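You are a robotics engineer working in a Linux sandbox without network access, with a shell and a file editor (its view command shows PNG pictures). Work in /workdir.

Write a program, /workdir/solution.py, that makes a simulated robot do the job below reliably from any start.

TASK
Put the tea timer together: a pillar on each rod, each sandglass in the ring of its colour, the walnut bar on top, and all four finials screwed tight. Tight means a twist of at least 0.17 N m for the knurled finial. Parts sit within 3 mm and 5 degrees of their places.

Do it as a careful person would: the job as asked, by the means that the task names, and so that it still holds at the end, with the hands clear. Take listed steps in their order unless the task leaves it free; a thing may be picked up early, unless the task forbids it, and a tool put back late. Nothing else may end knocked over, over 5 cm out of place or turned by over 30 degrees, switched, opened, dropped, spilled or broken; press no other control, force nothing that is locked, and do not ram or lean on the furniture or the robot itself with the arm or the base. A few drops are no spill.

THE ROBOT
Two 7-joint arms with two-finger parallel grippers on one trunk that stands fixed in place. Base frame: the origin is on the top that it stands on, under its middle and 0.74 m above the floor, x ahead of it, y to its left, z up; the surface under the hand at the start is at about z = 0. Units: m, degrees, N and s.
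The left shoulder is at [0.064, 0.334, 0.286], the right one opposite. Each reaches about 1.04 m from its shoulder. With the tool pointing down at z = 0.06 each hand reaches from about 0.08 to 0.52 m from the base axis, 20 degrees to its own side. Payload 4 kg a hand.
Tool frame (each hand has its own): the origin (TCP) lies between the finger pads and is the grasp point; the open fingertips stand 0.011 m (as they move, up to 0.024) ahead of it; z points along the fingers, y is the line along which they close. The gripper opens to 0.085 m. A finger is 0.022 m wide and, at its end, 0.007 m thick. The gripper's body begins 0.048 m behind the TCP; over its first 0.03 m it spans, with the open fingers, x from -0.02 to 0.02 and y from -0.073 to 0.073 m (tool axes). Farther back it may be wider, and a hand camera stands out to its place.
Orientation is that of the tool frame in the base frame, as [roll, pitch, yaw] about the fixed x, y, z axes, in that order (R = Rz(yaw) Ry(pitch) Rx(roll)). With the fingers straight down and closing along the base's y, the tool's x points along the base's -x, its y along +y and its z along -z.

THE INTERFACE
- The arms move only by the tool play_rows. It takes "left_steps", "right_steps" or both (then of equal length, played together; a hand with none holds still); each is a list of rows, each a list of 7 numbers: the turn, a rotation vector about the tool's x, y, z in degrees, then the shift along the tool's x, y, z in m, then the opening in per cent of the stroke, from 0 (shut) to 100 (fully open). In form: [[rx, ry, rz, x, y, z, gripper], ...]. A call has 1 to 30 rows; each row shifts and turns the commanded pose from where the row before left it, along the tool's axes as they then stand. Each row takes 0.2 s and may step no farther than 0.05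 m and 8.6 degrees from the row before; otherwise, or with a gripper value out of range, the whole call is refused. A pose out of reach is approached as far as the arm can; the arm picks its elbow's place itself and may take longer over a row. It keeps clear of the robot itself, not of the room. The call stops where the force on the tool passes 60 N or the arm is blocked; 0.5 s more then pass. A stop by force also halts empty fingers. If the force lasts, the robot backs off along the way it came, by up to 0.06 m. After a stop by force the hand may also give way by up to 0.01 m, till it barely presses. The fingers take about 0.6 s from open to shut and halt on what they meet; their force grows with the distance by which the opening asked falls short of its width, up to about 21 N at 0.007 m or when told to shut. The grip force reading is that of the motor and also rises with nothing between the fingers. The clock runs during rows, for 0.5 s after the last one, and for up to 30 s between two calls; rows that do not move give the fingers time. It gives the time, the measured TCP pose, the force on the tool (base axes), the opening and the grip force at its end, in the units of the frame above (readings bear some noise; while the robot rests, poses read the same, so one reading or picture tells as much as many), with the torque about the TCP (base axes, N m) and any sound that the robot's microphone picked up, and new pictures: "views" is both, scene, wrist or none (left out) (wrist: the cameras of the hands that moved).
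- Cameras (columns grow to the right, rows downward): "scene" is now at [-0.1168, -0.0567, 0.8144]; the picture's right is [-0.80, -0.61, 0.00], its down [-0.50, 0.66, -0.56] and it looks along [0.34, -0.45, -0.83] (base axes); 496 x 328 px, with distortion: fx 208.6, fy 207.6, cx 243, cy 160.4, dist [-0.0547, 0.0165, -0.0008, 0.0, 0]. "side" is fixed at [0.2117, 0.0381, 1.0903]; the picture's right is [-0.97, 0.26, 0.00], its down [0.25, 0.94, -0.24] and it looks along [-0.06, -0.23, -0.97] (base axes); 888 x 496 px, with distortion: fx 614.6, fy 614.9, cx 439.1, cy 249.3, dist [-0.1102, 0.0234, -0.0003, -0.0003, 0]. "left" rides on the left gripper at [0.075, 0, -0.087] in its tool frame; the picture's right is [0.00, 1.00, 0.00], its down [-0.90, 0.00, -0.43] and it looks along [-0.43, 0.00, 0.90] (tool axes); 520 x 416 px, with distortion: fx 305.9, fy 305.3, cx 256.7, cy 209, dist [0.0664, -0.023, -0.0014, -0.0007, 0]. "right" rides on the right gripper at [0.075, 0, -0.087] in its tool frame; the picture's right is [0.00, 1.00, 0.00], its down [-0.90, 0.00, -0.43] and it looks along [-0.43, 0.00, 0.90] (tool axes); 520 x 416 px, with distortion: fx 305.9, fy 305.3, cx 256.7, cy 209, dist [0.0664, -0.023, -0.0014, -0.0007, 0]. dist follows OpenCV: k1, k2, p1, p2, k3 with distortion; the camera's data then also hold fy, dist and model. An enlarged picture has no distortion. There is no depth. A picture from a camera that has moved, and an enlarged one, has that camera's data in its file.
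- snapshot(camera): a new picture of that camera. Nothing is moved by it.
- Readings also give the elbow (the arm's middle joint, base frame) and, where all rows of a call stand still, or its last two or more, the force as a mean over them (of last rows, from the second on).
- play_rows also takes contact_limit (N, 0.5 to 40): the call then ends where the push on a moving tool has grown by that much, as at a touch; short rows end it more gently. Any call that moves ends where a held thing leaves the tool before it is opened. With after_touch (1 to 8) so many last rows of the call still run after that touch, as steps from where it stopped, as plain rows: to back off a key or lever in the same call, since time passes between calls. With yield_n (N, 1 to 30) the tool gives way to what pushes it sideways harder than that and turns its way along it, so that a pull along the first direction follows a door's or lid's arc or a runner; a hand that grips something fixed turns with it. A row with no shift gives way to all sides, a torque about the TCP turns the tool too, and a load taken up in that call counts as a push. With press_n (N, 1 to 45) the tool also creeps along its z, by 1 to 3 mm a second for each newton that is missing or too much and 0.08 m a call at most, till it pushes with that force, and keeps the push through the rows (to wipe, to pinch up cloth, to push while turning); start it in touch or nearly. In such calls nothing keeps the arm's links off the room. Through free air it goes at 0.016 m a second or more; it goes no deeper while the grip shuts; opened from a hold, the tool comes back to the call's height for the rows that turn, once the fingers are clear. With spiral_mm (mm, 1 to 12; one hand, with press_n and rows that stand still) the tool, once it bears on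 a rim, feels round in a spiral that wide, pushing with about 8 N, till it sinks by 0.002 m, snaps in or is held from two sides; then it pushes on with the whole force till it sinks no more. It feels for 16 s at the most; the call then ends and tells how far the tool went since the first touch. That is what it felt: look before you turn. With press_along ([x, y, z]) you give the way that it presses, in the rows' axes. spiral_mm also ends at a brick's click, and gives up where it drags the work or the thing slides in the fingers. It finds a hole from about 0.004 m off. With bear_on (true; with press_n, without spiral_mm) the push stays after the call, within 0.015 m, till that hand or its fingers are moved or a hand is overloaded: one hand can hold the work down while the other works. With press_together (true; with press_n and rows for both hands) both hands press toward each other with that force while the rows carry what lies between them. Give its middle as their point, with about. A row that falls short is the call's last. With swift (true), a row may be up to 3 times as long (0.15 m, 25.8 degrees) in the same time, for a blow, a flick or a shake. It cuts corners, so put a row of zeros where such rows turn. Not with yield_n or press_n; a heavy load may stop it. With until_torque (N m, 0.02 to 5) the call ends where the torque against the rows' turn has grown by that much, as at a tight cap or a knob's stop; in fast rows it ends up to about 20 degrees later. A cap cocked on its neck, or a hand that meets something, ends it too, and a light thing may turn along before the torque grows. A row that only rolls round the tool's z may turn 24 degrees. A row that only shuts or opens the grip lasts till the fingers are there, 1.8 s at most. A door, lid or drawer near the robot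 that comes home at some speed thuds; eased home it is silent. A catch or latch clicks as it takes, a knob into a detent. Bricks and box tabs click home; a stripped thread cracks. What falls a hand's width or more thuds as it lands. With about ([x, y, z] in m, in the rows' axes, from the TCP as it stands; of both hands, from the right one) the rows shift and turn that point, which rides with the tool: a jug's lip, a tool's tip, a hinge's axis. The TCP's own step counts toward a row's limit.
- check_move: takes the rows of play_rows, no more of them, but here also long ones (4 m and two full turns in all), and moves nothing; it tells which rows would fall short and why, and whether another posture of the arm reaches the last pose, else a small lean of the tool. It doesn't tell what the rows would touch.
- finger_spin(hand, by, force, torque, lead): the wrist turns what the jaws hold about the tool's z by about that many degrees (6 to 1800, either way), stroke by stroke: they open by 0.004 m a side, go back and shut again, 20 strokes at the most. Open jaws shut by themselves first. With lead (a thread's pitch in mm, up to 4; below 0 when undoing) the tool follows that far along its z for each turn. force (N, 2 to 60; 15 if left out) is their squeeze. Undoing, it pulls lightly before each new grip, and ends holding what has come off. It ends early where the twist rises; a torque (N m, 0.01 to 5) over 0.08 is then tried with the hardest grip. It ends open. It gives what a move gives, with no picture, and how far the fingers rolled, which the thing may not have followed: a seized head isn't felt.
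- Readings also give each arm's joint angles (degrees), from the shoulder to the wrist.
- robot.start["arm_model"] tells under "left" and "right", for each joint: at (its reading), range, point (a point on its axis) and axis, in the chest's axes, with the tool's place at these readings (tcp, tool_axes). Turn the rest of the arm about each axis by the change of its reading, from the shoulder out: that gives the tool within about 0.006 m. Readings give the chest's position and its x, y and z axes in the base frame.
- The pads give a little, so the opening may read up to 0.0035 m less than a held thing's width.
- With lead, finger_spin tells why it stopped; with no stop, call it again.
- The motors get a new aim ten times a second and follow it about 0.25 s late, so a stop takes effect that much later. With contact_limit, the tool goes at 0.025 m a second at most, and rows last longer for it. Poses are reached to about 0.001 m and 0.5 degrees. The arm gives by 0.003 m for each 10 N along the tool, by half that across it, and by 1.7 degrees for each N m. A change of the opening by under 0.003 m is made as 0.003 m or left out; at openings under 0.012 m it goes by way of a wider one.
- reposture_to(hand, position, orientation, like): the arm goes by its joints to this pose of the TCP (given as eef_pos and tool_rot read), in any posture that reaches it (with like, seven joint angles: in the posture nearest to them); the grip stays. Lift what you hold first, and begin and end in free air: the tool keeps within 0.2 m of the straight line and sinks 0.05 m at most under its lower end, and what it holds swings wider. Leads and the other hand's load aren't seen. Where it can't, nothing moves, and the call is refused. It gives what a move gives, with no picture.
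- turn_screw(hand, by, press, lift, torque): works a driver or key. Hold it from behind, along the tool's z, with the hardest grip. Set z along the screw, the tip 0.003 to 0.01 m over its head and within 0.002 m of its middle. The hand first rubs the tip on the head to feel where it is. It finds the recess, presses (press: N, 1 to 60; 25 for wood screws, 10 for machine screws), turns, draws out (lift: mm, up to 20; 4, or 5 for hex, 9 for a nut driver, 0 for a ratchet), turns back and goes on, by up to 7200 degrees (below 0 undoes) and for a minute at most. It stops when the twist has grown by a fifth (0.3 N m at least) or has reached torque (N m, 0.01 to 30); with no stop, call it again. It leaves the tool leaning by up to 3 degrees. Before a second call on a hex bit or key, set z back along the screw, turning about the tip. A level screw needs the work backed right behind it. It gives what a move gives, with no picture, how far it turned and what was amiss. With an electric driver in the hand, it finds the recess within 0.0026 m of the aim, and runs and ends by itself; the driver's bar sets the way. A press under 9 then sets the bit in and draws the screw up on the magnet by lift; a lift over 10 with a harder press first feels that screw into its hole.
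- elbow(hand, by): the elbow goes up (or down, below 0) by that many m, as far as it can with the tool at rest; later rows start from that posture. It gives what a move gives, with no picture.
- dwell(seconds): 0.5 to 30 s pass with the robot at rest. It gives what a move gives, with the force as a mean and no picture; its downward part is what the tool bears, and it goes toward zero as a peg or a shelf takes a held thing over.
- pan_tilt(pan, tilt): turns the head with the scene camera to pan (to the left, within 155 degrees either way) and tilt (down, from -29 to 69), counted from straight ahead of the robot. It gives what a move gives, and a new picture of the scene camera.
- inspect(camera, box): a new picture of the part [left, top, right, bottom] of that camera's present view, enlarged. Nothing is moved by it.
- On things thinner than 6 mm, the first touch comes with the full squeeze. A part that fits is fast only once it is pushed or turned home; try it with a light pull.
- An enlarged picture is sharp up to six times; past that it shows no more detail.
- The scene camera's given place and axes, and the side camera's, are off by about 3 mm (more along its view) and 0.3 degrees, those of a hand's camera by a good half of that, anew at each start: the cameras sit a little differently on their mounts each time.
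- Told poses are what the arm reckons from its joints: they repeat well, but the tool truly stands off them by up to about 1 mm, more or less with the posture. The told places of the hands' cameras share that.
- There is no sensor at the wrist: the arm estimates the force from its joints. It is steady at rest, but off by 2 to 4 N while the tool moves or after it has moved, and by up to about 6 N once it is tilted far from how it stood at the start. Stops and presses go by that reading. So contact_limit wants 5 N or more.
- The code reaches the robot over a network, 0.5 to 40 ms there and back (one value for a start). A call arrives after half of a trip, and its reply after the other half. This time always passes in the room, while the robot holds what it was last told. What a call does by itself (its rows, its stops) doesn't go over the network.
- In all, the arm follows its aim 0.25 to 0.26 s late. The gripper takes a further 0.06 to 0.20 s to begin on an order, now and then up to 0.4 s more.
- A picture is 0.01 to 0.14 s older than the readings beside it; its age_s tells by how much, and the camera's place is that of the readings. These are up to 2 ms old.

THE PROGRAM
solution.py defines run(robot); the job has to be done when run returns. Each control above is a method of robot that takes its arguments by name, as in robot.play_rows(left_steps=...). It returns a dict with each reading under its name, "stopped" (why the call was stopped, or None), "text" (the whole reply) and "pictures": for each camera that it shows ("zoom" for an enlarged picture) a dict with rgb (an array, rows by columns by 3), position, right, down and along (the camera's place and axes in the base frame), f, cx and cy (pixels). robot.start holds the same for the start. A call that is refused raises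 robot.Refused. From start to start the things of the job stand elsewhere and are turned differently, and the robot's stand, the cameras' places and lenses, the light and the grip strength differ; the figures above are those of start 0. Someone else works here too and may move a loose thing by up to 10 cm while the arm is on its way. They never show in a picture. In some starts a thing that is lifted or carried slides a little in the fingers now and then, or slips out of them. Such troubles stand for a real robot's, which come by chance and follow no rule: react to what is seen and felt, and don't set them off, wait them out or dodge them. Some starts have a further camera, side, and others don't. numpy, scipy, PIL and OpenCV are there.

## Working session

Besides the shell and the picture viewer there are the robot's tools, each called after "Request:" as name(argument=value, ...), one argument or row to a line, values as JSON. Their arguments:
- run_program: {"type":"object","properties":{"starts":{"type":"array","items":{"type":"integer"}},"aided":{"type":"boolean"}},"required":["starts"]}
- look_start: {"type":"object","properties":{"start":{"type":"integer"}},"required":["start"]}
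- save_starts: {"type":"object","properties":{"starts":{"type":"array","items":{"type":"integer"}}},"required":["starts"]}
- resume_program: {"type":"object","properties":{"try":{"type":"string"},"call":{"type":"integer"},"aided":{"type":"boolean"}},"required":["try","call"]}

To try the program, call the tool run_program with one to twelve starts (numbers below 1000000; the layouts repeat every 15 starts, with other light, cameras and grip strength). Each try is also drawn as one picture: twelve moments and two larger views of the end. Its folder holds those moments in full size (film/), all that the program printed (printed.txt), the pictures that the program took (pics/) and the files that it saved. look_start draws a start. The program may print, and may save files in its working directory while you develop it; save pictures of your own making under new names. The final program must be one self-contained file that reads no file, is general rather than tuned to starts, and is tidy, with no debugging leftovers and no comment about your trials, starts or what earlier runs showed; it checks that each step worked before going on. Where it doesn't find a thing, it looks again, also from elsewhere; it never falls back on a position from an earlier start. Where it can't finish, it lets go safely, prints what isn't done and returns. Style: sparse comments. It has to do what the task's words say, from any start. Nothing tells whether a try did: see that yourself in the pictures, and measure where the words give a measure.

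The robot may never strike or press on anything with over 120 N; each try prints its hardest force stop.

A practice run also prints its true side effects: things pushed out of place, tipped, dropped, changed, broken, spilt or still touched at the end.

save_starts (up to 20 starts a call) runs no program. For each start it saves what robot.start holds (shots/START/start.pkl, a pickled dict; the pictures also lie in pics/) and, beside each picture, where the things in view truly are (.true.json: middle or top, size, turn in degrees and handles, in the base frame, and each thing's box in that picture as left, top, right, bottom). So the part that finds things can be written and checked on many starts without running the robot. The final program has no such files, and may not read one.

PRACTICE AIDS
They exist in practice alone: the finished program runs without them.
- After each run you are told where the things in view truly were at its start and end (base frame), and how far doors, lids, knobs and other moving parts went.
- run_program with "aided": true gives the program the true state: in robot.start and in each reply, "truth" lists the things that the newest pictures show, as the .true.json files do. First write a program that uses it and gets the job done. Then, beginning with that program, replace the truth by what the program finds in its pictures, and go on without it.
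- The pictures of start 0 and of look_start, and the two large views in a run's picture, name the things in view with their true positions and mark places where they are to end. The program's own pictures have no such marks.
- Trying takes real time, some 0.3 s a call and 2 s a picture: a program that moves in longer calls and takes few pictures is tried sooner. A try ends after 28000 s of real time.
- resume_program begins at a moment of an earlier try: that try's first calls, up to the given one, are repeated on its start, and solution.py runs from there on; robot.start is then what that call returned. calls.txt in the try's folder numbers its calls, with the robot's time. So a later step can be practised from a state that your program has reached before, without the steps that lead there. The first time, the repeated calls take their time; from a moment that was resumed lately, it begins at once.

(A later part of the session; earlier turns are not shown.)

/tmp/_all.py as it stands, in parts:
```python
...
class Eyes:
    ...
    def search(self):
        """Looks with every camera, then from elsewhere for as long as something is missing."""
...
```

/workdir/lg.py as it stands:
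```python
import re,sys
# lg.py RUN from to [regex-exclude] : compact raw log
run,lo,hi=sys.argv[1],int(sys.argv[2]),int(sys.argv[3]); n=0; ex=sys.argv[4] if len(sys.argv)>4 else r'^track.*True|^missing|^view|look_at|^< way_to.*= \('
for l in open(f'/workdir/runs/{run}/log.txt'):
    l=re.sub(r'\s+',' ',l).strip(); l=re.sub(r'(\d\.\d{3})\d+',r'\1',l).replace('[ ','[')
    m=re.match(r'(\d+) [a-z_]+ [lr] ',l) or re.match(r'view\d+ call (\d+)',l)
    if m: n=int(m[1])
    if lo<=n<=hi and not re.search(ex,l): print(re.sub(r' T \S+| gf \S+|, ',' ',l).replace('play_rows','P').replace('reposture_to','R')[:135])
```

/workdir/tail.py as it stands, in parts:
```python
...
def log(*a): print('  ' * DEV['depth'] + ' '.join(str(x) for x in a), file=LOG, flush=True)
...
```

```bash
cd /workdir && cat src/a_base.py; sed -n 150,422p src/e_sight.py
```

```text
"""Assembles the tea timer: pillars, sandglasses, top bar and finials, by sight and touch."""
from contextlib import suppress
from dataclasses import dataclass, replace
from functools import cache
from itertools import combinations, islice

import cv2
import numpy as np
from scipy import ndimage
from scipy.optimize import linear_sum_assignment
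from scipy.spatial import KDTree
from scipy.spatial.transform import Rotation

UP = np.array([0.0, 0.0, 1.0])

# The parts' measures in m. A part's frame lies in the middle of its foot, with z along its axis.
SLAB = (0.230, 0.080, 0.024)
RODS = (-0.090, -0.030, 0.030, 0.090)
ROD_TIP = 0.134
RINGS = {"green": -0.060, "yellow": 0.0, "red": 0.060}
RING_RADIUS, RING_BORE, SEAT_DEPTH = 0.0204, 0.0153, 0.006
HOLDER = (0.240, 0.060, 0.032)
SOCKETS, SOCKET_FLOOR = (-0.087, -0.029, 0.029, 0.087), 0.012
BAR, BAR_HOLE, BAR_REST = (0.222, 0.044, 0.013), 0.00375, 0.014
WIDTH = {"pillar": 0.016, "glass": 0.028, "bar": BAR[1], "finial": 0.0252}
HEIGHT = {"pillar": 0.086, "glass": 0.095, "bar": BAR[2], "finial": 0.026}
CAP, BEVEL, BULB, DRUM, BORE = 0.015, 0.0014, 0.0122, 0.013, 0.0036
KNOB = [(0.0053, 0.0157), (0.0075, 0.0206), (0.003, 0.026)]
TILTS = {kind: np.radians(tilts) for kind, tilts in
         {"pillar": [0, 90], "glass": [0, 90], "finial": [0, 90, 122], "bar": [0]}.items()}
BAR_SEAT = SLAB[2] + HEIGHT["pillar"]
FINIAL_SEAT = BAR_SEAT + BAR[2]
THREAD_START, PITCH = 0.1285, 0.001

STROKE, FINGER = 0.085, 0.007
TORQUES = (0.22, 0.18, 0.12)
CARRY_LEVEL, SEATED, UPRIGHT = 0.158, 0.0022, 0.97


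class Trouble(Exception):
    """A step did not work out; the suspect is a part that may not be as it was taken to be."""

    def __init__(self, text, suspect=None):
        super().__init__(text)
        self.suspect = suspect


def unit(v):
    return v / np.maximum(np.linalg.norm(v, axis=-1, keepdims=True), 1e-12)


def wrap(angle, period=2 * np.pi):
    return (angle + period / 2) % period - period / 2


def ramp(value, low, high):
    return np.clip((value - low) / (high - low), 0, 1)


def turn(axis, angle):
    """Rotation matrices about x, y or z (0, 1, 2) for any array of angles."""
    angle = np.asarray(angle, float)
    i, j = (axis + 1) % 3, (axis + 2) % 3
    rot = np.zeros(angle.shape + (3, 3))
    rot[..., axis, axis] = 1
    rot[..., i, i] = rot[..., j, j] = np.cos(angle)
    rot[..., j, i] = np.sin(angle)
    rot[..., i, j] = -np.sin(angle)
    return rot


def spokes(count):
    """Level directions all around, and the directions across them."""
    angles = np.linspace(0, 2 * np.pi, count, endpoint=False)
    return turn(2, angles)[:, :, 0], turn(2, angles)[:, :, 1]


def frame(origin=(0, 0, 0), rot=np.eye(3)):
    origin = np.asarray(origin, float)
    pose = np.zeros(np.broadcast_shapes(origin.shape[:-1], rot.shape[:-2]) + (4, 4))
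    pose[..., :3, :3], pose[..., :3, 3], pose[..., 3, 3] = rot, origin, 1
    return pose


def inverse(pose):
    rot = np.swapaxes(pose[..., :3, :3], -1, -2)
    return frame(-(rot @ pose[..., :3, 3:])[..., 0], rot)


def apply(pose, points):
    return np.asarray(points, float) @ np.swapaxes(pose[..., :3, :3], -1, -2) + (
        pose[..., None, :3, 3] if np.ndim(points) > 1 else pose[..., :3, 3])


def shifted(pose, by):
    return frame(pose[..., :3, 3] + by, pose[..., :3, :3])


def nudge(step):
    """The pose change for a shift and a rotation vector."""
    return frame(step[:3], Rotation.from_rotvec(step[3:6]).as_matrix())


def strayed(pose, other, by):
    return np.linalg.norm(pose[:3, 3] - other[:3, 3]) > by or np.abs(pose - other)[:3, :3].max() > 15 * by


def heading(pose):
    return np.arctan2(pose[1, 0], pose[0, 0])


def tool_axes(yaw, lean=0.0):
    """Fingers down, the camera's side toward yaw, and the wrist leaning that way by lean."""
    return turn(2, yaw) @ turn(1, lean) @ turn(0, np.pi)


def fingertips(gap):
    """How far the fingertips stand ahead of the TCP."""
    return -0.0327 + 0.0571 * np.sqrt(1 - (gap / 0.1142 - 0.085) ** 2)


@dataclass(eq=False)
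class Thing:
    kind: str
    pose: np.ndarray
    colour: str = ""
    score: float = 0.0
    seen: float = 0.0
    support: "Thing | None" = None

    @property
    def at(self):
        return self.pose[:3, 3]

    @property
    def middle(self):
        return self.at + self.pose[:3, 2] * HEIGHT.get(self.kind, 0) / 2

    @property
    def upright(self):
        return self.pose[2, 2] > UPRIGHT

    @property
    def name(self):
        return {"glass": self.colour + " sandglass", "bar": "walnut bar"}.get(self.kind, self.kind)
def box_edges(hue, size):
    half, axes, rows = np.array(size) / 2, np.eye(3), []
    for i, j, k in ((0, 1, 2), (1, 2, 0), (2, 0, 1)):
        steps = np.linspace(-half[i], half[i], 3 + int(size[i] / 0.005))[1:-1, None] * axes[i] + half[2] * UP
        rows += [edge_rows(hue, steps + (a + b) * half, axes[i], a, b)
                 for a in (axes[j], -axes[j]) for b in (axes[k], -axes[k])]
    return rows


@cache
def edges_of(kind, colour, upright):
    height, radius = HEIGHT.get(kind), WIDTH.get(kind, 0) / 2
    if kind == "pillar":
        rows = lathe_edges("brass", [(radius, 0), (radius, height)])
        rows += circle_edges("hole", height * UP, BORE) + circle_edges("hole", 0 * UP, BORE, -UP)
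    elif kind == "glass":
        cap = [(radius - BEVEL, 0), (radius, BEVEL), (radius, CAP)]
        rows = lathe_edges(colour, cap) + lathe_edges(colour, [(out, height - z) for out, z in cap[::-1]])
    elif kind == "finial" and upright:
        rows = lathe_edges("brass", [(radius, 0), (radius, DRUM)]) + circle_edges("any", height * UP, 0.003)
    elif kind == "finial":
        rows = lathe_edges("brass", [(radius, 0), (radius, DRUM), *KNOB]) + circle_edges("hole", 0 * UP, 0.003, -UP)
    elif kind == "bar":
        rows = box_edges("walnut", BAR)
        rows += [row for x in RODS for row in circle_edges("hole", (x, 0, height), BAR_HOLE)]
    elif kind == "holder":
        rows = box_edges("wood", HOLDER)
        rows += [row for x in SOCKETS for row in circle_edges("any", (x, 0, HOLDER[2]), 0.0095)]
    else:
        rows = box_edges("any", SLAB)
        rows += [row for x in RODS for row in lathe_edges("any", [(0.003, SLAB[2]), (0.003, 0.132)], x)]
        for hue, x in RINGS.items():
            rows += circle_edges(hue, (x, 0, SLAB[2]), RING_RADIUS)
            rows += circle_edges(hue, (x, 0, SLAB[2]), RING_BORE, side=-1)
        if colour == "walnut":
            rows += [(hue, part + np.outer([1, 0, 0, 0, 0], BAR_SEAT * UP)) for hue, part in box_edges(colour, BAR)]
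    return np.concatenate([[hue] * len(part) for hue, part in rows]), np.concatenate([part for _, part in rows])


class Match:
    """The edges of a thing that a view should show, and the likely edges of the picture near them."""

    def __init__(self, view, thing, solids, reach):
        self.scale = view.focal[0] / max(np.linalg.norm(thing.middle - view.eye), 0.08)
        hues, rows = edges_of(thing.kind, thing.colour, thing.upright)
        toward = apply(inverse(thing.pose), view.eye) - rows[:, 0]
        facing = (rows[:, 2:4] * toward[:, None]).sum(-1) > 0
        marking = (rows[:, 2] == rows[:, 3]).all(-1)
        crease = facing.all(1) & ~marking
        shown = facing.any(1) & (~crease | (np.abs(rows[:, 2] * rows[:, 3]).sum(-1) < 0.5))
        points = apply(thing.pose, rows[:, 0])
        shown[shown] = ~np.any([crossed(own, view.eye, points[shown], -0.0005) for own in solids_of(thing)], 0)
        self.view, self.whole = view, max((shown & ~crease).sum(), 1)
        shown[shown] = view.sees(points[shown], solids)
        hues, rows, points, self.crease = hues[shown], rows[shown], points[shown], crease[shown]
        self.hues, self.points, self.pixels = hues, rows[:, 0], view.project(points)
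        along, out = [view.project(points + 1e-4 * rows[:, k] @ thing.pose[:3, :3].T) - self.pixels for k in (1, 4)]
        self.normals = unit(along[:, ::-1] * [1, -1])
        self.normals *= np.where((self.normals * out).sum(1, keepdims=True) < 0, -1, 1)
        self.reach = max(reach * self.scale, 2.5)
        self.offsets, self.merits = self.edges()

    def edges(self):
        steps = np.arange(-np.ceil(self.reach) - 4, np.ceil(self.reach) + 4.1, 0.5)
        line = self.pixels[:, None] + steps[:, None] * self.normals[:, None]
        beside = self.normals[:, None, ::-1] * [1, -1]
        colours = np.mean([sample(self.view.rgb, line + k * beside) for k in (-1, 0, 1)], 0)
        slope = ndimage.gaussian_filter1d(colours, 1.4, axis=1, order=1) * 2
        strength = np.linalg.norm(slope, axis=-1) / np.sqrt(ndimage.uniform_filter1d(colours.mean(-1), 9, axis=1) + 10)
        inner, outer = np.roll(colours, 4, axis=1), np.roll(colours, -4, axis=1)
        fits = np.ones(strength.shape)
        for hue in set(self.hues) - {"any"}:
            k = self.hues == hue
            if hue == "hole":
                fits[k] = slope[k].sum(-1) > 0
            else:
                fits[k] = 0.25 + 0.75 * tint(inner[k], hue, self.view.slack) * (1 - 0.6 * tint(outer[k], hue) * ~self.crease[k, None])
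        before, after = np.roll(strength, 1, axis=1), np.roll(strength, -1, axis=1)
        peak = (strength > before) & (strength >= after) & (np.abs(steps) <= self.reach)
        merits = peak * fits * ramp(strength, 0.15, 0.9)
        offsets = steps + 0.25 * (before - after) / np.minimum(before + after - 2 * strength, -1e-6)
        best = np.argsort(-merits, axis=1)[:, :5]
        return np.take_along_axis(offsets, best, 1), np.take_along_axis(merits, best, 1)

    def moved(self, pose):
        """How far the thing's edges go along their normals if it takes another pose."""
        return ((self.view.project(apply(pose, self.points)) - self.pixels) * self.normals).sum(1)

    def pull(self, moved, blur):
        """The offset that each edge is drawn to, and how firmly."""
        weights = self.merits * np.exp(-0.5 * ((self.offsets - moved[:, None]) / blur) ** 2)
        total = weights.sum(1)
        return (weights * self.offsets).sum(1) / (total + 1e-9), total / (total + 0.3)

    def support(self):
        """The merit of the picture's edge at each outline point."""
        blur = max(0.9, 0.0005 * self.scale)
        return (self.merits * np.exp(-0.5 * (self.offsets / blur) ** 2)).max(1, initial=0)[~self.crease]


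def adjust(views, placed, solids, spread, reach):
    """The step, of about the given spread, for which placed(view, step) lies on each view's edges."""
    step, spread = np.zeros(len(spread)), np.array(spread) + 1e-7
    for share in (1.0, 0.4, 0.1):
        matches = [Match(view, placed(view, step), solids, share * reach) for view in views]
        slopes = [np.stack([match.moved(placed(match.view, step + 1e-4 * axis).pose) / 1e-4
                            for axis in np.eye(len(step))], 1) for match in matches]
        change = np.zeros(len(step))
        for sharpness in (0.7, 0.55, 0.4, 0.3, 0.22, 0.22):
            system, drive = np.diag(spread ** -2.0), -step / spread ** 2
            for match, slope in zip(matches, slopes):
                blur = max(sharpness * match.reach, 0.7)
                offsets, weights = match.pull(slope @ change, blur)
                weights = weights / (blur + 0.3) ** 2
                system, drive = system + slope.T * weights @ slope, drive + slope.T @ (weights * offsets)
            change = np.linalg.solve(system, drive)
        step = step + change
    return step


def rated(view, thing, solids):
    """The thing with the share of its outline that is in sight, and how well the picture bears that out."""
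    support = (match := Match(view, thing, solids, 0)).support()
    return replace(thing, seen=len(support) / match.whole, score=support.sum() / (len(support) + 5))


def fit(view, thing, solids, spread, reach, pivot=None):
    """The thing laid on the picture's edges; it may shift and turn by about spread in the pivot's axes."""
    pivot = frame(thing.middle) if pivot is None else pivot

    def placed(_, step):
        return replace(thing, pose=pivot @ nudge(step) @ inverse(pivot) @ thing.pose)

    return rated(view, placed(view, adjust([view], placed, solids, spread, reach)), solids)


# ---------------------------------------------------------------- finding things

def grid(low, high, step):
    x, y = np.meshgrid(np.arange(low[0], high[0], step), np.arange(low[1], high[1], step), indexing="ij")
    return np.stack([x, y, 0 * x], -1)


def hue_of(thing):
    return {"bar": "walnut", "holder": "wood"}.get(thing.kind, thing.colour or "brass")


def stencils(thing, step):
    """For level cuts through a thing at the origin: the height, and what lies in and around it."""
    if thing.kind == "ring":
        out = np.linalg.norm(grid([-10 * step] * 2, [10.5 * step] * 2, step), axis=-1)
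        off = np.abs(out - (RING_RADIUS + RING_BORE) / 2)
        yield SLAB[2], off < 0.0025, (off > 0.006) & (off < 0.011)
        return
    for solid in solids_of(thing)[:2 if thing.kind == "glass" else 1]:
        pose, half = inverse(solid[0]), solid[1]
        reach = step * np.ceil((np.linalg.norm(pose[:2, 3]) + np.linalg.norm(half) + 0.014) / step)
        distance = solid_distance(solid, grid([-reach] * 2, [reach + step / 2] * 2, step) + pose[2, 3] * UP)
        rise = half[-1] - 0.004 if thing.upright else 0.0
        for height in pose[2, 3] + np.arange(rise, min(0.03 - rise, rise - 0.001), -0.022):
            yield round(height, 3), distance < -0.001, (distance > 0.007) & (distance < 0.014)


def spot(view, thing, near, within, solids, most):
    """The places, and headings, at which the view's colours best fit a thing that rests like this one."""
    is_long = thing.kind in ("holder", "bar")
    step = 0.005 if is_long else 0.003
    headings = np.radians(np.arange(0, 180, 7.5 if is_long else 180 if thing.upright else 15))
    colour = view.tinted(hue_of(thing))
    floor = grid(near - within, near + within, step)
    framed = np.argwhere(view.frames(floor + thing.middle))
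    if not len(framed):
        return []
    floor = floor[tuple(slice(max(low - 8, 0), high + 9) for low, high in zip(framed.min(0), framed.max(0)))]
    cuts, scores = {}, []
    for angle in headings:
        total = weight = 0.0
        for height, *masks in stencils(replace(thing, pose=frame(rot=turn(2, angle)) @ thing.pose), step):
            if height not in cuts:
                seen = np.float32(view.sees(floor + height * UP, solids))
                cuts[height] = np.dstack([seen * sample(colour, view.project(floor + height * UP)), seen])
            inside, around = [cv2.filter2D(cuts[height], -1, mask / mask.sum(), borderType=cv2.BORDER_CONSTANT)
                              for mask in masks]
            share = np.minimum(inside[..., 1], 2 * around[..., 1])
            contrast = inside[..., 0] / (inside[..., 1] + 0.02) - around[..., 0] / (around[..., 1] + 0.02)
            total, weight = total + share * contrast, weight + 0.8 * share + 0.2
        scores.append(total / weight)
    best, score = np.argmax(scores, 0), np.max(scores, 0)
    peaks = np.argwhere((score > 0.16) & (score == ndimage.maximum_filter(score, 9)))
    peaks = sorted(map(tuple, peaks), key=lambda peak: -score[peak])[:most]
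    return [replace(thing, pose=frame(floor[peak], turn(2, headings[best[peak]])) @ thing.pose, score=score[peak])
            for peak in peaks]


def spot_base(view, near, within, solids):
    """Poses of the base that pairs of coloured rings point to."""
    rings = [ring for hue in RINGS for ring in spot(view, Thing("ring", frame(), hue), near, within, solids, 4)]
    seeds = []
    for a, b in combinations(rings, 2):
        span, way = RINGS[b.colour] - RINGS[a.colour], b.at - a.at
        if span and abs(np.linalg.norm(way) - span) < 0.008:
            pose = frame(a.at, turn(2, np.arctan2(way[1], way[0]))) @ frame((-RINGS[a.colour], 0, 0))
            seeds.append(Thing("base", pose, score=(a.score + b.score) / 2))
    return seeds


def colour_field(views, hue, near, solids):
    """A function that tells for points around near how well the views agree on the hue being there."""
    step, low = 0.004, near * [1, 1, 0] - [0.16, 0.16, 0.004]
    cells = low + step * np.moveaxis(np.indices((81, 81, 42)), 0, -1)
    tints = np.array([sample(view.tinted(hue), view.project(cells)) * view.frames(cells) for view in views])
    live = ndimage.binary_dilation((tints > 0.3).sum(0) > 1)
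    live[live] = np.min([cells[live][:, 2]] + [solid_distance(solid, cells[live]) for solid in solids], 0) > 0.001
    seen, values = np.array([view.sees(cells[live], solids) for view in views]), np.zeros(live.shape)
    values[live] = (seen.sum(0) > 1) * np.exp((seen * np.log(tints[:, live] + 0.1)).sum(0) / np.maximum(seen.sum(0), 1))
    strong = cells[ndimage.gaussian_filter(values, 1) > 0.3]
    return strong, lambda points: ndimage.map_coordinates(values, np.moveaxis((points - low) / step, -1, 0), order=1)


def marrow(kind):
    """Points in the coloured body of a thing and points just outside it, from its middle."""
    half, radius, around = HEIGHT[kind] / 2, WIDTH[kind] / 2, spokes(6)[0]
    if kind == "bar":
        plate = grid((-0.1, -0.015), (0.11, 0.02), 0.015).reshape(-1, 3)
        return plate, np.concatenate([plate[1::3] + [0, y, 0] for y in (-0.03, 0.03)] + [np.outer([-0.12, 0.12], [1, 0, 0])])
    heights = {"pillar": np.linspace(0.003, 0.083, 9), "finial": [0.003, 0.009, 0.02],
               "glass": [0.003, 0.011, 0.022, 0.084, 0.092]}[kind]
    axis = np.outer(np.array(heights) - half, UP)
    core = [axis] + [axis[:2 if kind == "finial" else None] + 0.6 * radius * out for out in around]
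    shell = [axis + (radius + 0.007) * out for out in around] + [np.outer([-half - 0.007, half + 0.007] * 4, UP)]
    return np.concatenate(core), np.concatenate(shell)


def unearth(views, thing, near, solids):
    """Poses, however odd, in which the views may show the thing near a point, with their scores over all views."""
    strong, field = colour_field(views, hue_of(thing), near, solids)
    if not len(strong):
        return []
    random, (core, shell), count = np.random.default_rng(len(strong)), marrow(thing.kind), 600

    def merit(poses):
        return field(apply(poses, core)).mean(-1) - 0.5 * field(apply(poses, shell)).mean(-1)

    poses = frame(random.choice(strong, count),
                  turn(2, random.uniform(0, 2 * np.pi, count)) @ turn(1, random.choice(TILTS[thing.kind], count)))
    merits = merit(poses)
    for spread in np.geomspace(0.4 * np.abs(core).max(), 0.001, 60):
        spin = Rotation.from_rotvec(random.normal(size=(count, 3)) * spread / np.abs(core).max()).as_matrix()
        tries = poses @ frame(random.normal(size=(count, 3)) * spread * 0.6, spin)
        better = (gains := merit(tries)) > merits
        poses[better], merits[better] = tries[better], gains[better]
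    seeds, axis, is_round = [], 2 * (thing.kind != "bar"), thing.kind == "finial"
    for pose in poses[np.argsort(-merits)][:(merits > 0.4 * merits.max()).sum()]:
        if all(np.linalg.norm(pose[:3, 3] - seed[:3, 3]) > (0.025 if is_round else 0.008)
               or not is_round and np.linalg.norm(pose[:3, axis] - seed[:3, axis]) > 0.45 for seed in seeds):
            seeds.append(pose)
    if is_round:
        rots = [turn(2, yaw) @ turn(1, tilt) for tilt in TILTS["finial"] for yaw in YAWS[::5 if tilt else 99]]
        seeds = [frame(apply(seed, core.mean(0)), rot) @ frame(-core.mean(0)) for seed in seeds[:3] for rot in rots]
    return [fit_all(views, thing, seed, solids) for seed in (seeds if is_round else seeds[:12])]


def fit_all(views, thing, middle, solids):
    """The thing laid on the edges of several views, from a rough pose of its middle."""
    def placed(_, step):
        return replace(thing, pose=middle @ nudge(step) @ frame(-HEIGHT[thing.kind] / 2 * UP))

    spin = 0.004 / np.abs(marrow(thing.kind)[0]).max()
    for reach in (0.007, 0.003):
        middle = middle @ nudge(adjust(views, placed, solids, [0.004] * 3 + [spin] * 3, reach))
    shown = [rated(view, placed(view, np.zeros(6)), solids) for view in views]
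    seen = np.array([one.seen for one in shown])
    return replace(shown[0], seen=np.sort(seen)[-2], score=seen @ [one.score for one in shown] / (seen.sum() + 0.1))
```

```bash
cd /workdir && python3 lg.py 032_start136 415 470 '^missing|look_at|^< way_to' | cut -c1-170 | head -120
```

```text
view130 call 424 scene
track finial True sc 0.89/1.00 at [-0.022 -0.102 -0. ] d [0. 0. 0.] tilt 0.0
view131 call 425 left
track finial True sc 0.78/1.00 at [-0.023 -0.101 -0. ] d [-1.3 0.2 0. ] tilt 0.0
track finial True sc 0.56/1.00 at [0.008 -0.250 0. ] d [0.1 -0.1 0. ] tilt 0.0
view132 call 426 right
track finial True sc 0.82/1.00 at [-0.022 -0.102 -0. ] d [1.3 -0.2 -0. ] tilt 0.0
track finial True sc 0.82/1.00 at [0.009 -0.250 0. ] d [1. -0.2 0. ] tilt 0.0
> rummage([0.167 -0.197 0. ] 4)
427 R l 908.4 [0.167 -0.151 0.193] [-179.8 -16.9 -90.1] F [1.0 0.1 -0.7]  gap 0.012  [72.1 21.5 -3.4 105.2 -4.9 37.0 18.5]
view133 call 428 left
track finial True sc 0.67/1.00 at [-0.023 -0.101 -0. ] d [-1.1 0.3 0. ] tilt 0.0
track finial True sc 0.56/1.00 at [0.008 -0.25 0. ] d [-1. 0.3 -0. ] tilt 0.0
429 R l 916.3 [0.207 -0.128 0.182] [-180.0 19.9 60.0] F [1.7 0.7 -0.7]  gap 0.012  [61.9 24.2 0.8 104.4 -25.4 43.7 -103.8]
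view134 call 430 left
track finial True sc 0.58/1.00 at [-0.023 -0.101 -0. ] d [0.1 -0. -0. ] tilt 0.0
track finial True sc 0.77/1.00 at [0.008 -0.249 0. ] d [-0.1 0.1 -0. ] tilt 0.0
431 R l 921.2 [0.247 -0.197 0.182] [179.8 20.0 -0.2] F [1.0 2.1 0.0]  gap 0.012  [59.8 46.7 -2.2 62.2 -16.1 81.1 -57.4]
view135 call 432 left
UNEARTH finial [133 134 135] [0.167 -0.197 0. ] YES sc 0.61 tilt 90 true [0.126 -0.201 0.013] tilt 90 yaw -85.0 err [-1. -0. -0.]
> confirm(())
> choose((<finial [0.138 -0.200 0.012] tilt 90.0 yaw -84.9 sc 0.61/1.00>) (slot(finial,-0.09) slot(finial,-0.03) slot(finial,0.09)))
< choose = (<finial [0.138 -0.200 0.012] tilt 90.0 yaw -84.9 sc 0.61/1.00> plan(left,cost 5.1,lean 0) None [0.381 0.112 0.012]) [8.7s]
> take(<finial [0.138 -0.200 0.012] tilt 90.0 yaw -84.9 sc 0.61/1.00> plan(left,cost 5.1,lean 0))
433 P l 940.0 [0.247 -0.197 0.182] [179.8 20.0 -0.1] F [1.0 2.1 0.0]  gap 0.031 
> approach(left stop([0.132 -0.201 0.026],cost 1.2))
> park(right [..] [..])
434 R r 941.3 [-0.077 -0.158 0.239] [179.4 8.0 119.8] F [1.3 0.6 0.2]  gap 0.040  [119.3 -0.8 -8.3 121.4 -0.7 67.4 -7.4]
435 R r 942.5 [-0.099 -0.140 0.277] [179.9 0.2 132.2] F [2.3 -0.1 -0.9]  gap 0.040  [126.5 -5.8 -3.1 117.7 -0.2 68.2 2.7]
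< park = True
436 R l 944.8 [0.132 -0.200 0.183] [-179.9 0.0 5.2] F [1.8 -1.0 0.3]  gap 0.031  [82.8 36.5 1.2 78.1 -0.7 65.6 -86.8]
view136 call 438 left
track finial True sc 0.55/1.00 at [0.127 -0.201 -0. ] d [-10.6 -1.4 -12.6] tilt 0.0
EVENT moved finial [0.138 -0.2 0.013] [-0.011 -0.001 -0.013]
track finial True sc 0.52/1.00 at [0.126 -0.202 -0. ] d [-0.9 -0.6 -0. ] tilt 0.0
< take = False
> choose((<finial [-0.023 -0.101 -0. ] tilt 0.0 yaw 0.0 sc 0.90/1.00> <finial [0.008 -0.249 0. ] tilt 0.0 yaw 0.0 sc 0.84/1.00> <finial
< choose = (<finial [-0.023 -0.101 -0. ] tilt 0.0 yaw 0.0 sc 0.90/1.00> plan(left,cost 1.9,lean 10) slot(finial,0.09) None) [2.5s]
> take(<finial [-0.023 -0.101 -0. ] tilt 0.0 yaw 0.0 sc 0.90/1.00> plan(left,cost 1.9,lean 10))
439 P l 948.5 [0.132 -0.200 0.183] [-179.8 0.1 5.2] F [1.8 -1.0 0.3]  gap 0.036 
> approach(left stop([-0.023 -0.104 0.027],cost 0.1))
> park(right [..] [..])
< park = False [7.7s]
> park(left [..] [..])
440 R l 959.0 [0.297 0.131 0.342] [180.0 0.2 46.8] F [1.5 0.1 -1.0]  gap 0.036  [42.4 -0.2 3.0 100.2 -0.2 80.0 -86.2]
< park = True
> park(right [..] [..])
441 R r 960.7 [-0.080 -0.116 0.267] [178.0 1.7 126.7] F [1.6 0.2 0.2]  gap 0.040  [123.7 -2.9 -1.6 117.3 2.1 67.3 0.5]
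442 R r 962.1 [-0.066 -0.184 0.281] [-179.6 12.4 133.1] F [1.4 0.5 -0.7]  gap 0.040  [125.0 -4.0 -5.4 116.7 -0.1 79.7 2.8]
443 R r 966.5 [0.051 -0.130 0.266] [-166.9 -2.2 158.5] F [0.2 0.2 -0.2]  gap 0.040  [83.7 -2.7 0.1 118.8 -5.6 76.1 77.1]
444 R r 971.0 [0.258 -0.092 0.342] [-179.8 0.1 52.6] F [1.4 -0.1 -0.2]  gap 0.040  [62.3 -0.3 12.8 100.3 -0.1 80.1 3.1]
< park = True
445 R l 975.5 [0.028 0.084 0.277] [-179.9 -0.1 -69.5] F [1.0 0.0 -1.2]  gap 0.036  [89.8 -6.0 -6.6 117.9 -0.6 67.9 -26.5]
446 R l 979.1 [0.051 0.165 0.212] [155.0 23.9 -103.1] F [-1.2 1.8 0.2]  gap 0.036  [74.2 13.7 1.6 122.2 -10.8 77.1 30.7]
447 R l 982.6 [0.042 -0.004 0.293] [175.2 6.9 -59.4] F [1.0 -0.2 0.1]  gap 0.036  [86.2 7.8 0.4 101.4 -7.7 75.0 -24.5]
448 R l 984.5 [-0.022 -0.103 0.184] [180.0 10.1 -67.3] F [1.5 1.9 1.2]  gap 0.036  [96.2 30.9 -1.4 89.3 -4.7 68.6 -28.1]
view137 call 450 left
track finial True sc 0.64/1.00 at [-0.023 -0.101 -0. ] d [0. -0.1 -0. ] tilt 0.0
track finial True sc 0.64/1.00 at [-0.023 -0.101 -0. ] d [0. 0. -0.] tilt 0.0
451 P l 990.2 [-0.022 -0.102 0.062] [180.0 10.1 -67.3] F [0.3 0.5 1.0]  gap 0.036  {'contact_limit': 12.0}
view138 call 452 left
track finial True sc 0.67/1.00 at [-0.023 -0.101 -0. ] d [0.2 0.3 -0. ] tilt 0.0
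453 P l 992.3 [-0.022 -0.102 0.027] [180.0 10.1 -67.3] F [-0.4 1.1 -0.2]  gap 0.036  {'contact_limit': 8.0}
454 P l 993.4 [-0.022 -0.102 0.027] [180.0 10.1 -67.3] F [-0.3 1.2 -0.1]  gap 0.024 
455 P l 995.6 [-0.022 -0.102 0.185] [180.0 10.1 -67.3] F [0.8 0.2 -1.7]  gap 0.024 
view139 call 456 left
gauge finial True sc 0.81/0.74 foot [3.3 -0.1 27.7] d [-0.3 -0.1 0.8] rot [-0. 0.4 0. ] true [-0.022 -0.102 0.171] tilt 0 yaw -72.0 err
< take = True [10.2s]
> put(left slot(finial,0.09) None)
> approach(left stop([0.159 -0.088 0.156],cost 1.1))
> park(right [..] [..])
457 R r 998.6 [0.328 -0.175 0.342] [179.8 0.0 29.7] F [2.1 -0.8 -1.0]  gap 0.040  [51.6 -0.6 21.5 100.6 0.4 80.0 -0.4]
< park = True
458 R l 1001.6 [0.158 -0.088 0.184] [179.9 10.5 -97.4] F [-0.6 1.2 -1.0]  gap 0.024  [76.7 30.4 -3.3 90.2 5.1 69.6 15.5]
> sight_base(left)
view140 call 460 left
track base True sc 0.84/0.22 at [0.159 0.004 0. ] d [-0.3 0.8 -0. ] tilt 0.0 yaw -90.02
view141 call 461 left
gauge finial True sc 0.74/0.81 foot [3. 0.2 26.6] d [-0.3 0.2 -1.2] rot [0.1 0.1 -0. ] true [0.16 -0.087 0.171] tilt 0 yaw -102.0 err [
> insert(left  0.005)
462 P l 1004.0 [0.159 -0.087 0.165] [180.0 10.5 -97.4] F [1.4 1.2 -0.3]  gap 0.024  {'contact_limit': 12.0}
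view142 call 463 left
track base True sc 0.76/0.21 at [0.159 0.004 0. ] d [0. -0.1 -0. ] tilt 0.0 yaw -90.02
view143 call 464 left
gauge finial True sc 0.74/0.83 foot [3.2 0.3 27. ] d [0.1 0.1 0.4] rot [-0.1 -0.2 0. ] true [0.16 -0.086 0.151] tilt 0 yaw -102.0 err [
465 P l 1005.6 [0.158 -0.087 0.164] [180.0 10.5 -97.3] F [1.2 1.3 0.4]  gap 0.024  {'contact_limit': 12.0}
466 P l 1006.4 [0.160 -0.087 0.164] [180.0 10.5 -97.3] F [0.9 0.3 -0.1]  gap 0.024 
467 P l 1007.1 [0.159 -0.087 0.164] [-180.0 10.5 -97.4] F [0.8 0.2 0.1]  gap 0.024 
468 P l 1008.7 [0.159 -0.086 0.155] [180.0 10.3 -97.3] F [0.9 0.8 0.4]  gap 0.024  {'contact_limit': 6.0} ["stopped in row 5 (left hand
view144 call 469 left
gauge finial True sc 0.74/0.83 foot [3.2 0.2 27.2] d [-0. -0. 0.2] rot [0. 0.4 -0. ] true [0.16 -0.085 0.141] tilt 0 yaw -103.0 err [-0
lowered -0.000 finial [-0.2 0.7 -0.2]
470 P l 1010.5 [0.159 -0.086 0.155] [180.0 10.3 -97.3] F [0.7 1.0 -0.1]  gap 0.036 
```

```bash
cd /workdir && python3 lg.py 032_start136 495 549 '^missing|look_at|^< way_to|^view|^track base|put|EVENT Tr|let_go|recover' | cut -c1-150 | head -90
```

```text
495 P l 1047.9 [0.159 0.035 0.160] [179.5 10.3 -75.1] F [1.1 0.5 2.0]  gap 0.024  {'contact_limit': 6.0} ["stopped in row 2 (left hand)
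gauge finial True sc 0.47/0.74 foot [4.2 0. 22.3] d [-0.2 0.1 0.2] rot [0.1 0.2 -0. ] true [0.159 0.039 0.146] tilt 90 yaw -164.0 err [
lowered 0.009 finial [-0.5 0.4 9.2]
EVENT jam finial 9.2
497 P l 1049.7 [0.160 0.035 0.162] [179.5 10.3 -75.1] F [1.2 0.2 -1.2]  gap 0.024  {'contact_limit': 12.0}
gauge finial False sc 0.43/0.85 foot [4.2 0. 22.3] d [0. 0. 0.] rot [0. 0. 0.] true [0.159 0.039 0.148] tilt 90 yaw -164.0 err [1.2 -3.
EVENT gauge finial False [0. 0. 0.] [0. 0. 0.]
500 P l 1051.2 [0.159 0.035 0.160] [179.5 10.3 -75.1] F [0.5 1.0 -1.0]  gap 0.024  {'contact_limit': 12.0}
501 P l 1051.9 [0.160 0.034 0.160] [179.5 10.3 -75.1] F [0.1 1.3 2.4]  gap 0.024 
502 P l 1052.7 [0.160 0.034 0.160] [179.5 10.1 -75.1] F [0.3 -0.6 2.5]  gap 0.024 
503 P l 1053.4 [0.160 0.034 0.160] [179.5 10.1 -75.1] F [0.3 -0.8 2.6]  gap 0.024 
504 P l 1054.4 [0.159 0.035 0.160] [179.5 10.3 -75.1] F [0.3 -0.7 0.4]  gap 0.024  {'contact_limit': 6.0} ["stopped in row 2 (left hand
505 P l 1055.4 [0.159 0.035 0.160] [179.5 10.4 -75.1] F [-0.1 0.8 -0.3]  gap 0.024  {'contact_limit': 6.0} ["stopped in row 2 (left han
gauge finial False sc 0.44/0.83 foot [4.2 0. 22.3] d [0. 0. 0.] rot [0. 0. 0.] true [0.159 0.039 0.146] tilt 89 yaw -164.0 err [0.5 -3.
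EVENT gauge finial False [0. 0. 0.] [0. 0. 0.]
lowered 0.008 finial [-0.2 0.7 9. ]
EVENT jam finial 9.0
507 P l 1073.3 [0.160 0.032 0.16] [179.8 10.3 -74.2] F [5.3 2.9 6.8]  gap 0.024  {'spiral_mm': 3.0} ['the left tool went since the firs
EVENT spiral
508 P l 1074.3 [0.159 0.032 0.160] [179.5 10.2 -74.9] F [-0.1 0.5 -0.9]  gap 0.024  {'contact_limit': 6.0} ["stopped in row 2 (left han
509 P l 1075.3 [0.158 0.032 0.160] [179.5 10.2 -74.9] F [0.5 0.6 0.2]  gap 0.024  {'contact_limit': 6.0} ["stopped in row 2 (left hand)
gauge finial True sc 0.47/0.75 foot [4.4 -0.3 22.2] d [0.3 -0.4 -0.2] rot [-0.1 0.8 0. ] true [0.158 0.037 0.146] tilt 90 yaw -164.0 er
lowered 0.009 finial [-0.6 -2.1 9.2]
EVENT jam finial 9.2
511 P l 1076.7 [0.157 0.035 0.161] [179.1 11.7 -76.0] F [1.3 0.9 -0.8]  gap 0.024  {'contact_limit': 12.0}
gauge finial True sc 0.48/0.81 foot [4.4 0. 22.3] d [-0. 0.4 0.1] rot [-0.1 -0.4 0. ] true [0.157 0.039 0.148] tilt 88 yaw -165.0 err [
514 P l 1078.3 [0.157 0.034 0.160] [179.1 11.1 -76.0] F [0.8 0.9 0.9]  gap 0.024  {'contact_limit': 12.0}
515 P l 1079.0 [0.158 0.035 0.160] [179.0 11.3 -76.0] F [-0.1 1.8 0.3]  gap 0.024 
516 P l 1079.7 [0.159 0.035 0.16] [179.0 11.3 -76.0] F [-1.5 1.9 4.0]  gap 0.024 
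517 P l 1080.8 [0.159 0.034 0.16] [179.1 11.2 -76.0] F [-1.2 1.1 0.5]  gap 0.024  {'contact_limit': 6.0} ["stopped in row 3 (left hand)
518 P l 1081.8 [0.159 0.034 0.16] [179.0 11.2 -76.0] F [-0.8 0.5 0.1]  gap 0.024  {'contact_limit': 6.0} ["stopped in row 3 (left hand)
gauge finial True sc 0.50/0.81 foot [4. 0.1 21.9] d [-0.4 0. -0.4] rot [0.1 -0.8 -0. ] true [0.159 0.039 0.146] tilt 89 yaw -165.0 err 
lowered 0.009 finial [-0.3 -0.1 9.2]
EVENT jam finial 9.2
520 P l 1099.4 [0.162 0.036 0.159] [179.1 10.9 -76.9] F [-1.1 2.6 6.8]  gap 0.024  {'spiral_mm': 3.0} ['the left tool went since the fi
EVENT spiral
521 P l 1100.4 [0.162 0.036 0.159] [179.1 11.0 -76.6] F [0.2 1.7 -1.1]  gap 0.024  {'contact_limit': 6.0} ["stopped in row 2 (left hand
522 P l 1101.4 [0.162 0.036 0.159] [179.1 11.0 -76.1] F [0.5 1.3 -0.9]  gap 0.024  {'contact_limit': 6.0} ["stopped in row 2 (left hand
gauge finial True sc 0.49/0.74 foot [4.2 -0.1 21.4] d [0.2 -0.1 -0.5] rot [-0.1 -0.2 0. ] true [0.161 0.041 0.146] tilt 89 yaw -166.0 e
lowered 0.009 finial [2.7 1.4 9.5]
EVENT jam finial 9.5
524 P l 1102.7 [0.159 0.035 0.161] [-180.0 10.4 -74.4] F [0.3 1.3 -0.4]  gap 0.024  {'contact_limit': 12.0}
gauge finial True sc 0.47/0.74 foot [4.6 0. 22. ] d [0.4 0.1 0.6] rot [0.2 0.9 -0. ] true [0.159 0.039 0.147] tilt 90 yaw -164.0 err [0
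527 P l 1104.4 [0.16 0.035 0.160] [179.4 11.0 -74.6] F [1.4 0.5 0.6]  gap 0.024  {'contact_limit': 12.0}
528 P l 1105.4 [0.159 0.035 0.160] [179.5 11.0 -74.6] F [1.1 1.2 1.0]  gap 0.024  {'contact_limit': 6.0} ["stopped in row 2 (left hand)
529 P l 1106.5 [0.16 0.035 0.160] [179.5 11.0 -74.6] F [1.2 0.1 0.5]  gap 0.024  {'contact_limit': 6.0} ["stopped in row 3 (left hand):
gauge finial False sc 0.43/0.81 foot [4.6 0. 22. ] d [0. 0. 0.] rot [0. 0. 0.] true [0.159 0.039 0.146] tilt 89 yaw -164.0 err [0.9 -3.
EVENT gauge finial False [0. 0. 0.] [0. 0. 0.]
lowered 0.009 finial [-0.3 0.1 9.1]
EVENT jam finial 9.1
531 P l 1124.1 [0.160 0.038 0.158] [179.5 11.0 -74.2] F [-3.6 0.9 7.5]  gap 0.024  {'spiral_mm': 3.0} ['the left tool went since the fi
EVENT spiral
532 P l 1125.1 [0.161 0.039 0.158] [179.5 11.0 -74.3] F [0.1 -0.4 0.4]  gap 0.024  {'contact_limit': 6.0} ["stopped in row 2 (left hand
533 P l 1126.2 [0.162 0.039 0.158] [179.5 11.0 -74.3] F [0.9 -0.4 0.7]  gap 0.024  {'contact_limit': 6.0} ["stopped in row 3 (left hand
gauge finial False sc 0.44/0.72 foot [4.6 0. 22. ] d [0. 0. 0.] rot [0. 0. 0.] true [0.161 0.043 0.146] tilt 91 yaw -164.0 err [0.9 -4.
EVENT gauge finial False [0. 0. 0.] [0. 0. 0.]
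lowered 0.007 finial [1.7 3.7 7.5]
EVENT jam finial 7.5
535 P l 1127.3 [0.162 0.035 0.161] [179.5 11.0 -75.3] F [-0.8 1.1 -0.7]  gap 0.024  {'contact_limit': 12.0}
gauge finial True sc 0.46/0.70 foot [5.4 -0.1 19. ] d [0.8 -0.1 -3. ] rot [-0.3 2.4 0.1] true [0.162 0.04 0.149] tilt 91 yaw -165.0 err
EVENT gauge finial True [0.8 -0.1 -3. ] [-0. 2. 0.]
538 P l 1128.8 [0.161 0.034 0.158] [179.6 13.5 -75.3] F [-0.2 1.7 4.1]  gap 0.024  {'contact_limit': 12.0}
539 P l 1129.5 [0.161 0.034 0.158] [179.8 13.4 -75.1] F [2.3 3.1 8.5]  gap 0.024 
540 P l 1130.2 [0.161 0.034 0.158] [179.9 13.4 -75.0] F [4.1 4.0 11.0]  gap 0.024 
541 P l 1131.0 [0.161 0.034 0.158] [-179.9 13.4 -75.0] F [5.7 4.9 13.6]  gap 0.024 
542 P l 1132.0 [0.159 0.034 0.158] [-179.9 13.4 -75.0] F [0.8 1.4 0.8]  gap 0.024  {'contact_limit': 6.0} ["stopped in row 3 (left hand
543 P l 1133.1 [0.158 0.034 0.158] [179.8 13.3 -75.3] F [0.6 0.5 0.2]  gap 0.024  {'contact_limit': 6.0} ["stopped in row 3 (left hand)
gauge finial True sc 0.49/0.72 foot [5.5 -0.1 18.9] d [0.1 0.1 -0.2] rot [0.2 -1.2 -0. ] true [0.158 0.038 0.146] tilt 89 yaw -165.0 er
lowered 0.010 finial [-1.1 -0.8 10.3]
EVENT jam finial 10.3
545 P l 1150.5 [0.161 0.031 0.158] [-179.8 13.5 -75.8] F [4.6 4.8 7.3]  gap 0.024  {'spiral_mm': 3.0} ['the left tool went since the fi
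EVENT spiral
546 P l 1151.6 [0.160 0.031 0.158] [-179.8 13.5 -75.5] F [0.8 1.4 1.2]  gap 0.024  {'contact_limit': 6.0} ["stopped in row 3 (left hand
547 P l 1152.6 [0.16 0.03 0.158] [179.6 13.6 -75.2] F [-0.2 1.6 0.4]  gap 0.024  {'contact_limit': 6.0} ["stopped in row 2 (left hand):
gauge finial True sc 0.45/0.72 foot [5.5 -0.2 18.5] d [-0. -0.1 -0.4] rot [-0.3 -0.9 0.1] true [0.159 0.034 0.146] tilt 89 yaw -165.0 e
lowered 0.010 finial [0.4 -5.1 10.6]
EVENT jam finial 10.6
< insert raised Trouble('the finial would not go into its place')
549 P l 1154.7 [0.160 0.030 0.184] [179.6 13.5 -75.1] F [0.2 0.8 -1.2]  gap 0.024  {'contact_limit': 15.0}
EVENT GIVEUP the finial could not be set down
EVENT GIVEUP the finial could not be set down
EVENT GIVEUP the finial could not be set down
EVENT GIVEUP the finial could not be set down
EVENT GIVEUP the finial could not be set down
EVENT GIVEUP the finial could not be set down
EVENT GIVEUP the finial could not be set down
EVENT GIVEUP the finial could not be set down
Traceback (most recent call last):
File "solution.py" line 2317 in run
try: _run(robot)
```

```bash
cd /workdir && cat > t60.py <<'E'
import re,glob,numpy as np
rows=[]
for f in sorted(glob.glob('runs/0[23]*/log.txt')):
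    if int(f[5:8])<27: continue
    up=None
    for l in open(f):
        m=re.search(r'> take\(<(\w+).* tilt (\S+)',l)
        if m: up=float(m[2])<15
        m=re.search(r'gauge finial (\w+) sc (\S+)/(\S+) .*?(?:tilt (\d+)|None)',l)
        if m: rows.append((f[5:18],up,float(m[2]),float(m[3]),int(m[4]) if m[4] else -1))
for up in (True,False):
    s=np.array([r[2] for r in rows if r[1]==up and not r[0].startswith('032_start136')]); print(up,len(s),np.percentile(s,[0,1,2,5,10,25,50,90]))
print([r for r in rows if r[1] and r[2]<0.62 and not r[0].startswith('032_start136')])
E
python3 t60.py
```

```text
True 422 [0.26   0.5763 0.61   0.6605 0.7    0.72   0.76   0.82  ]
False 186 [0.22   0.317  0.42   0.4825 0.51   0.6    0.65   0.74  ]
[('028_start62/l', True, 0.61, 0.74, 0), ('028_start65/l', True, 0.57, 0.83, 0), ('028_start65/l', True, 0.6, 0.85, 0), ('028_start66/l', True, 0.6, 0.85, 0), ('029_start68/l', True, 0.6, 0.86, 0), ('031_start129/', True, 0.61, 0.83, 0), ('032_start140/', True, 0.33, 1.0, 90), ('032_start140/', True, 0.34, 1.0, 90), ('032_start140/', True, 0.26, 0.96, 90), ('032_start140/', True, 0.29, 0.85, 90)]
```

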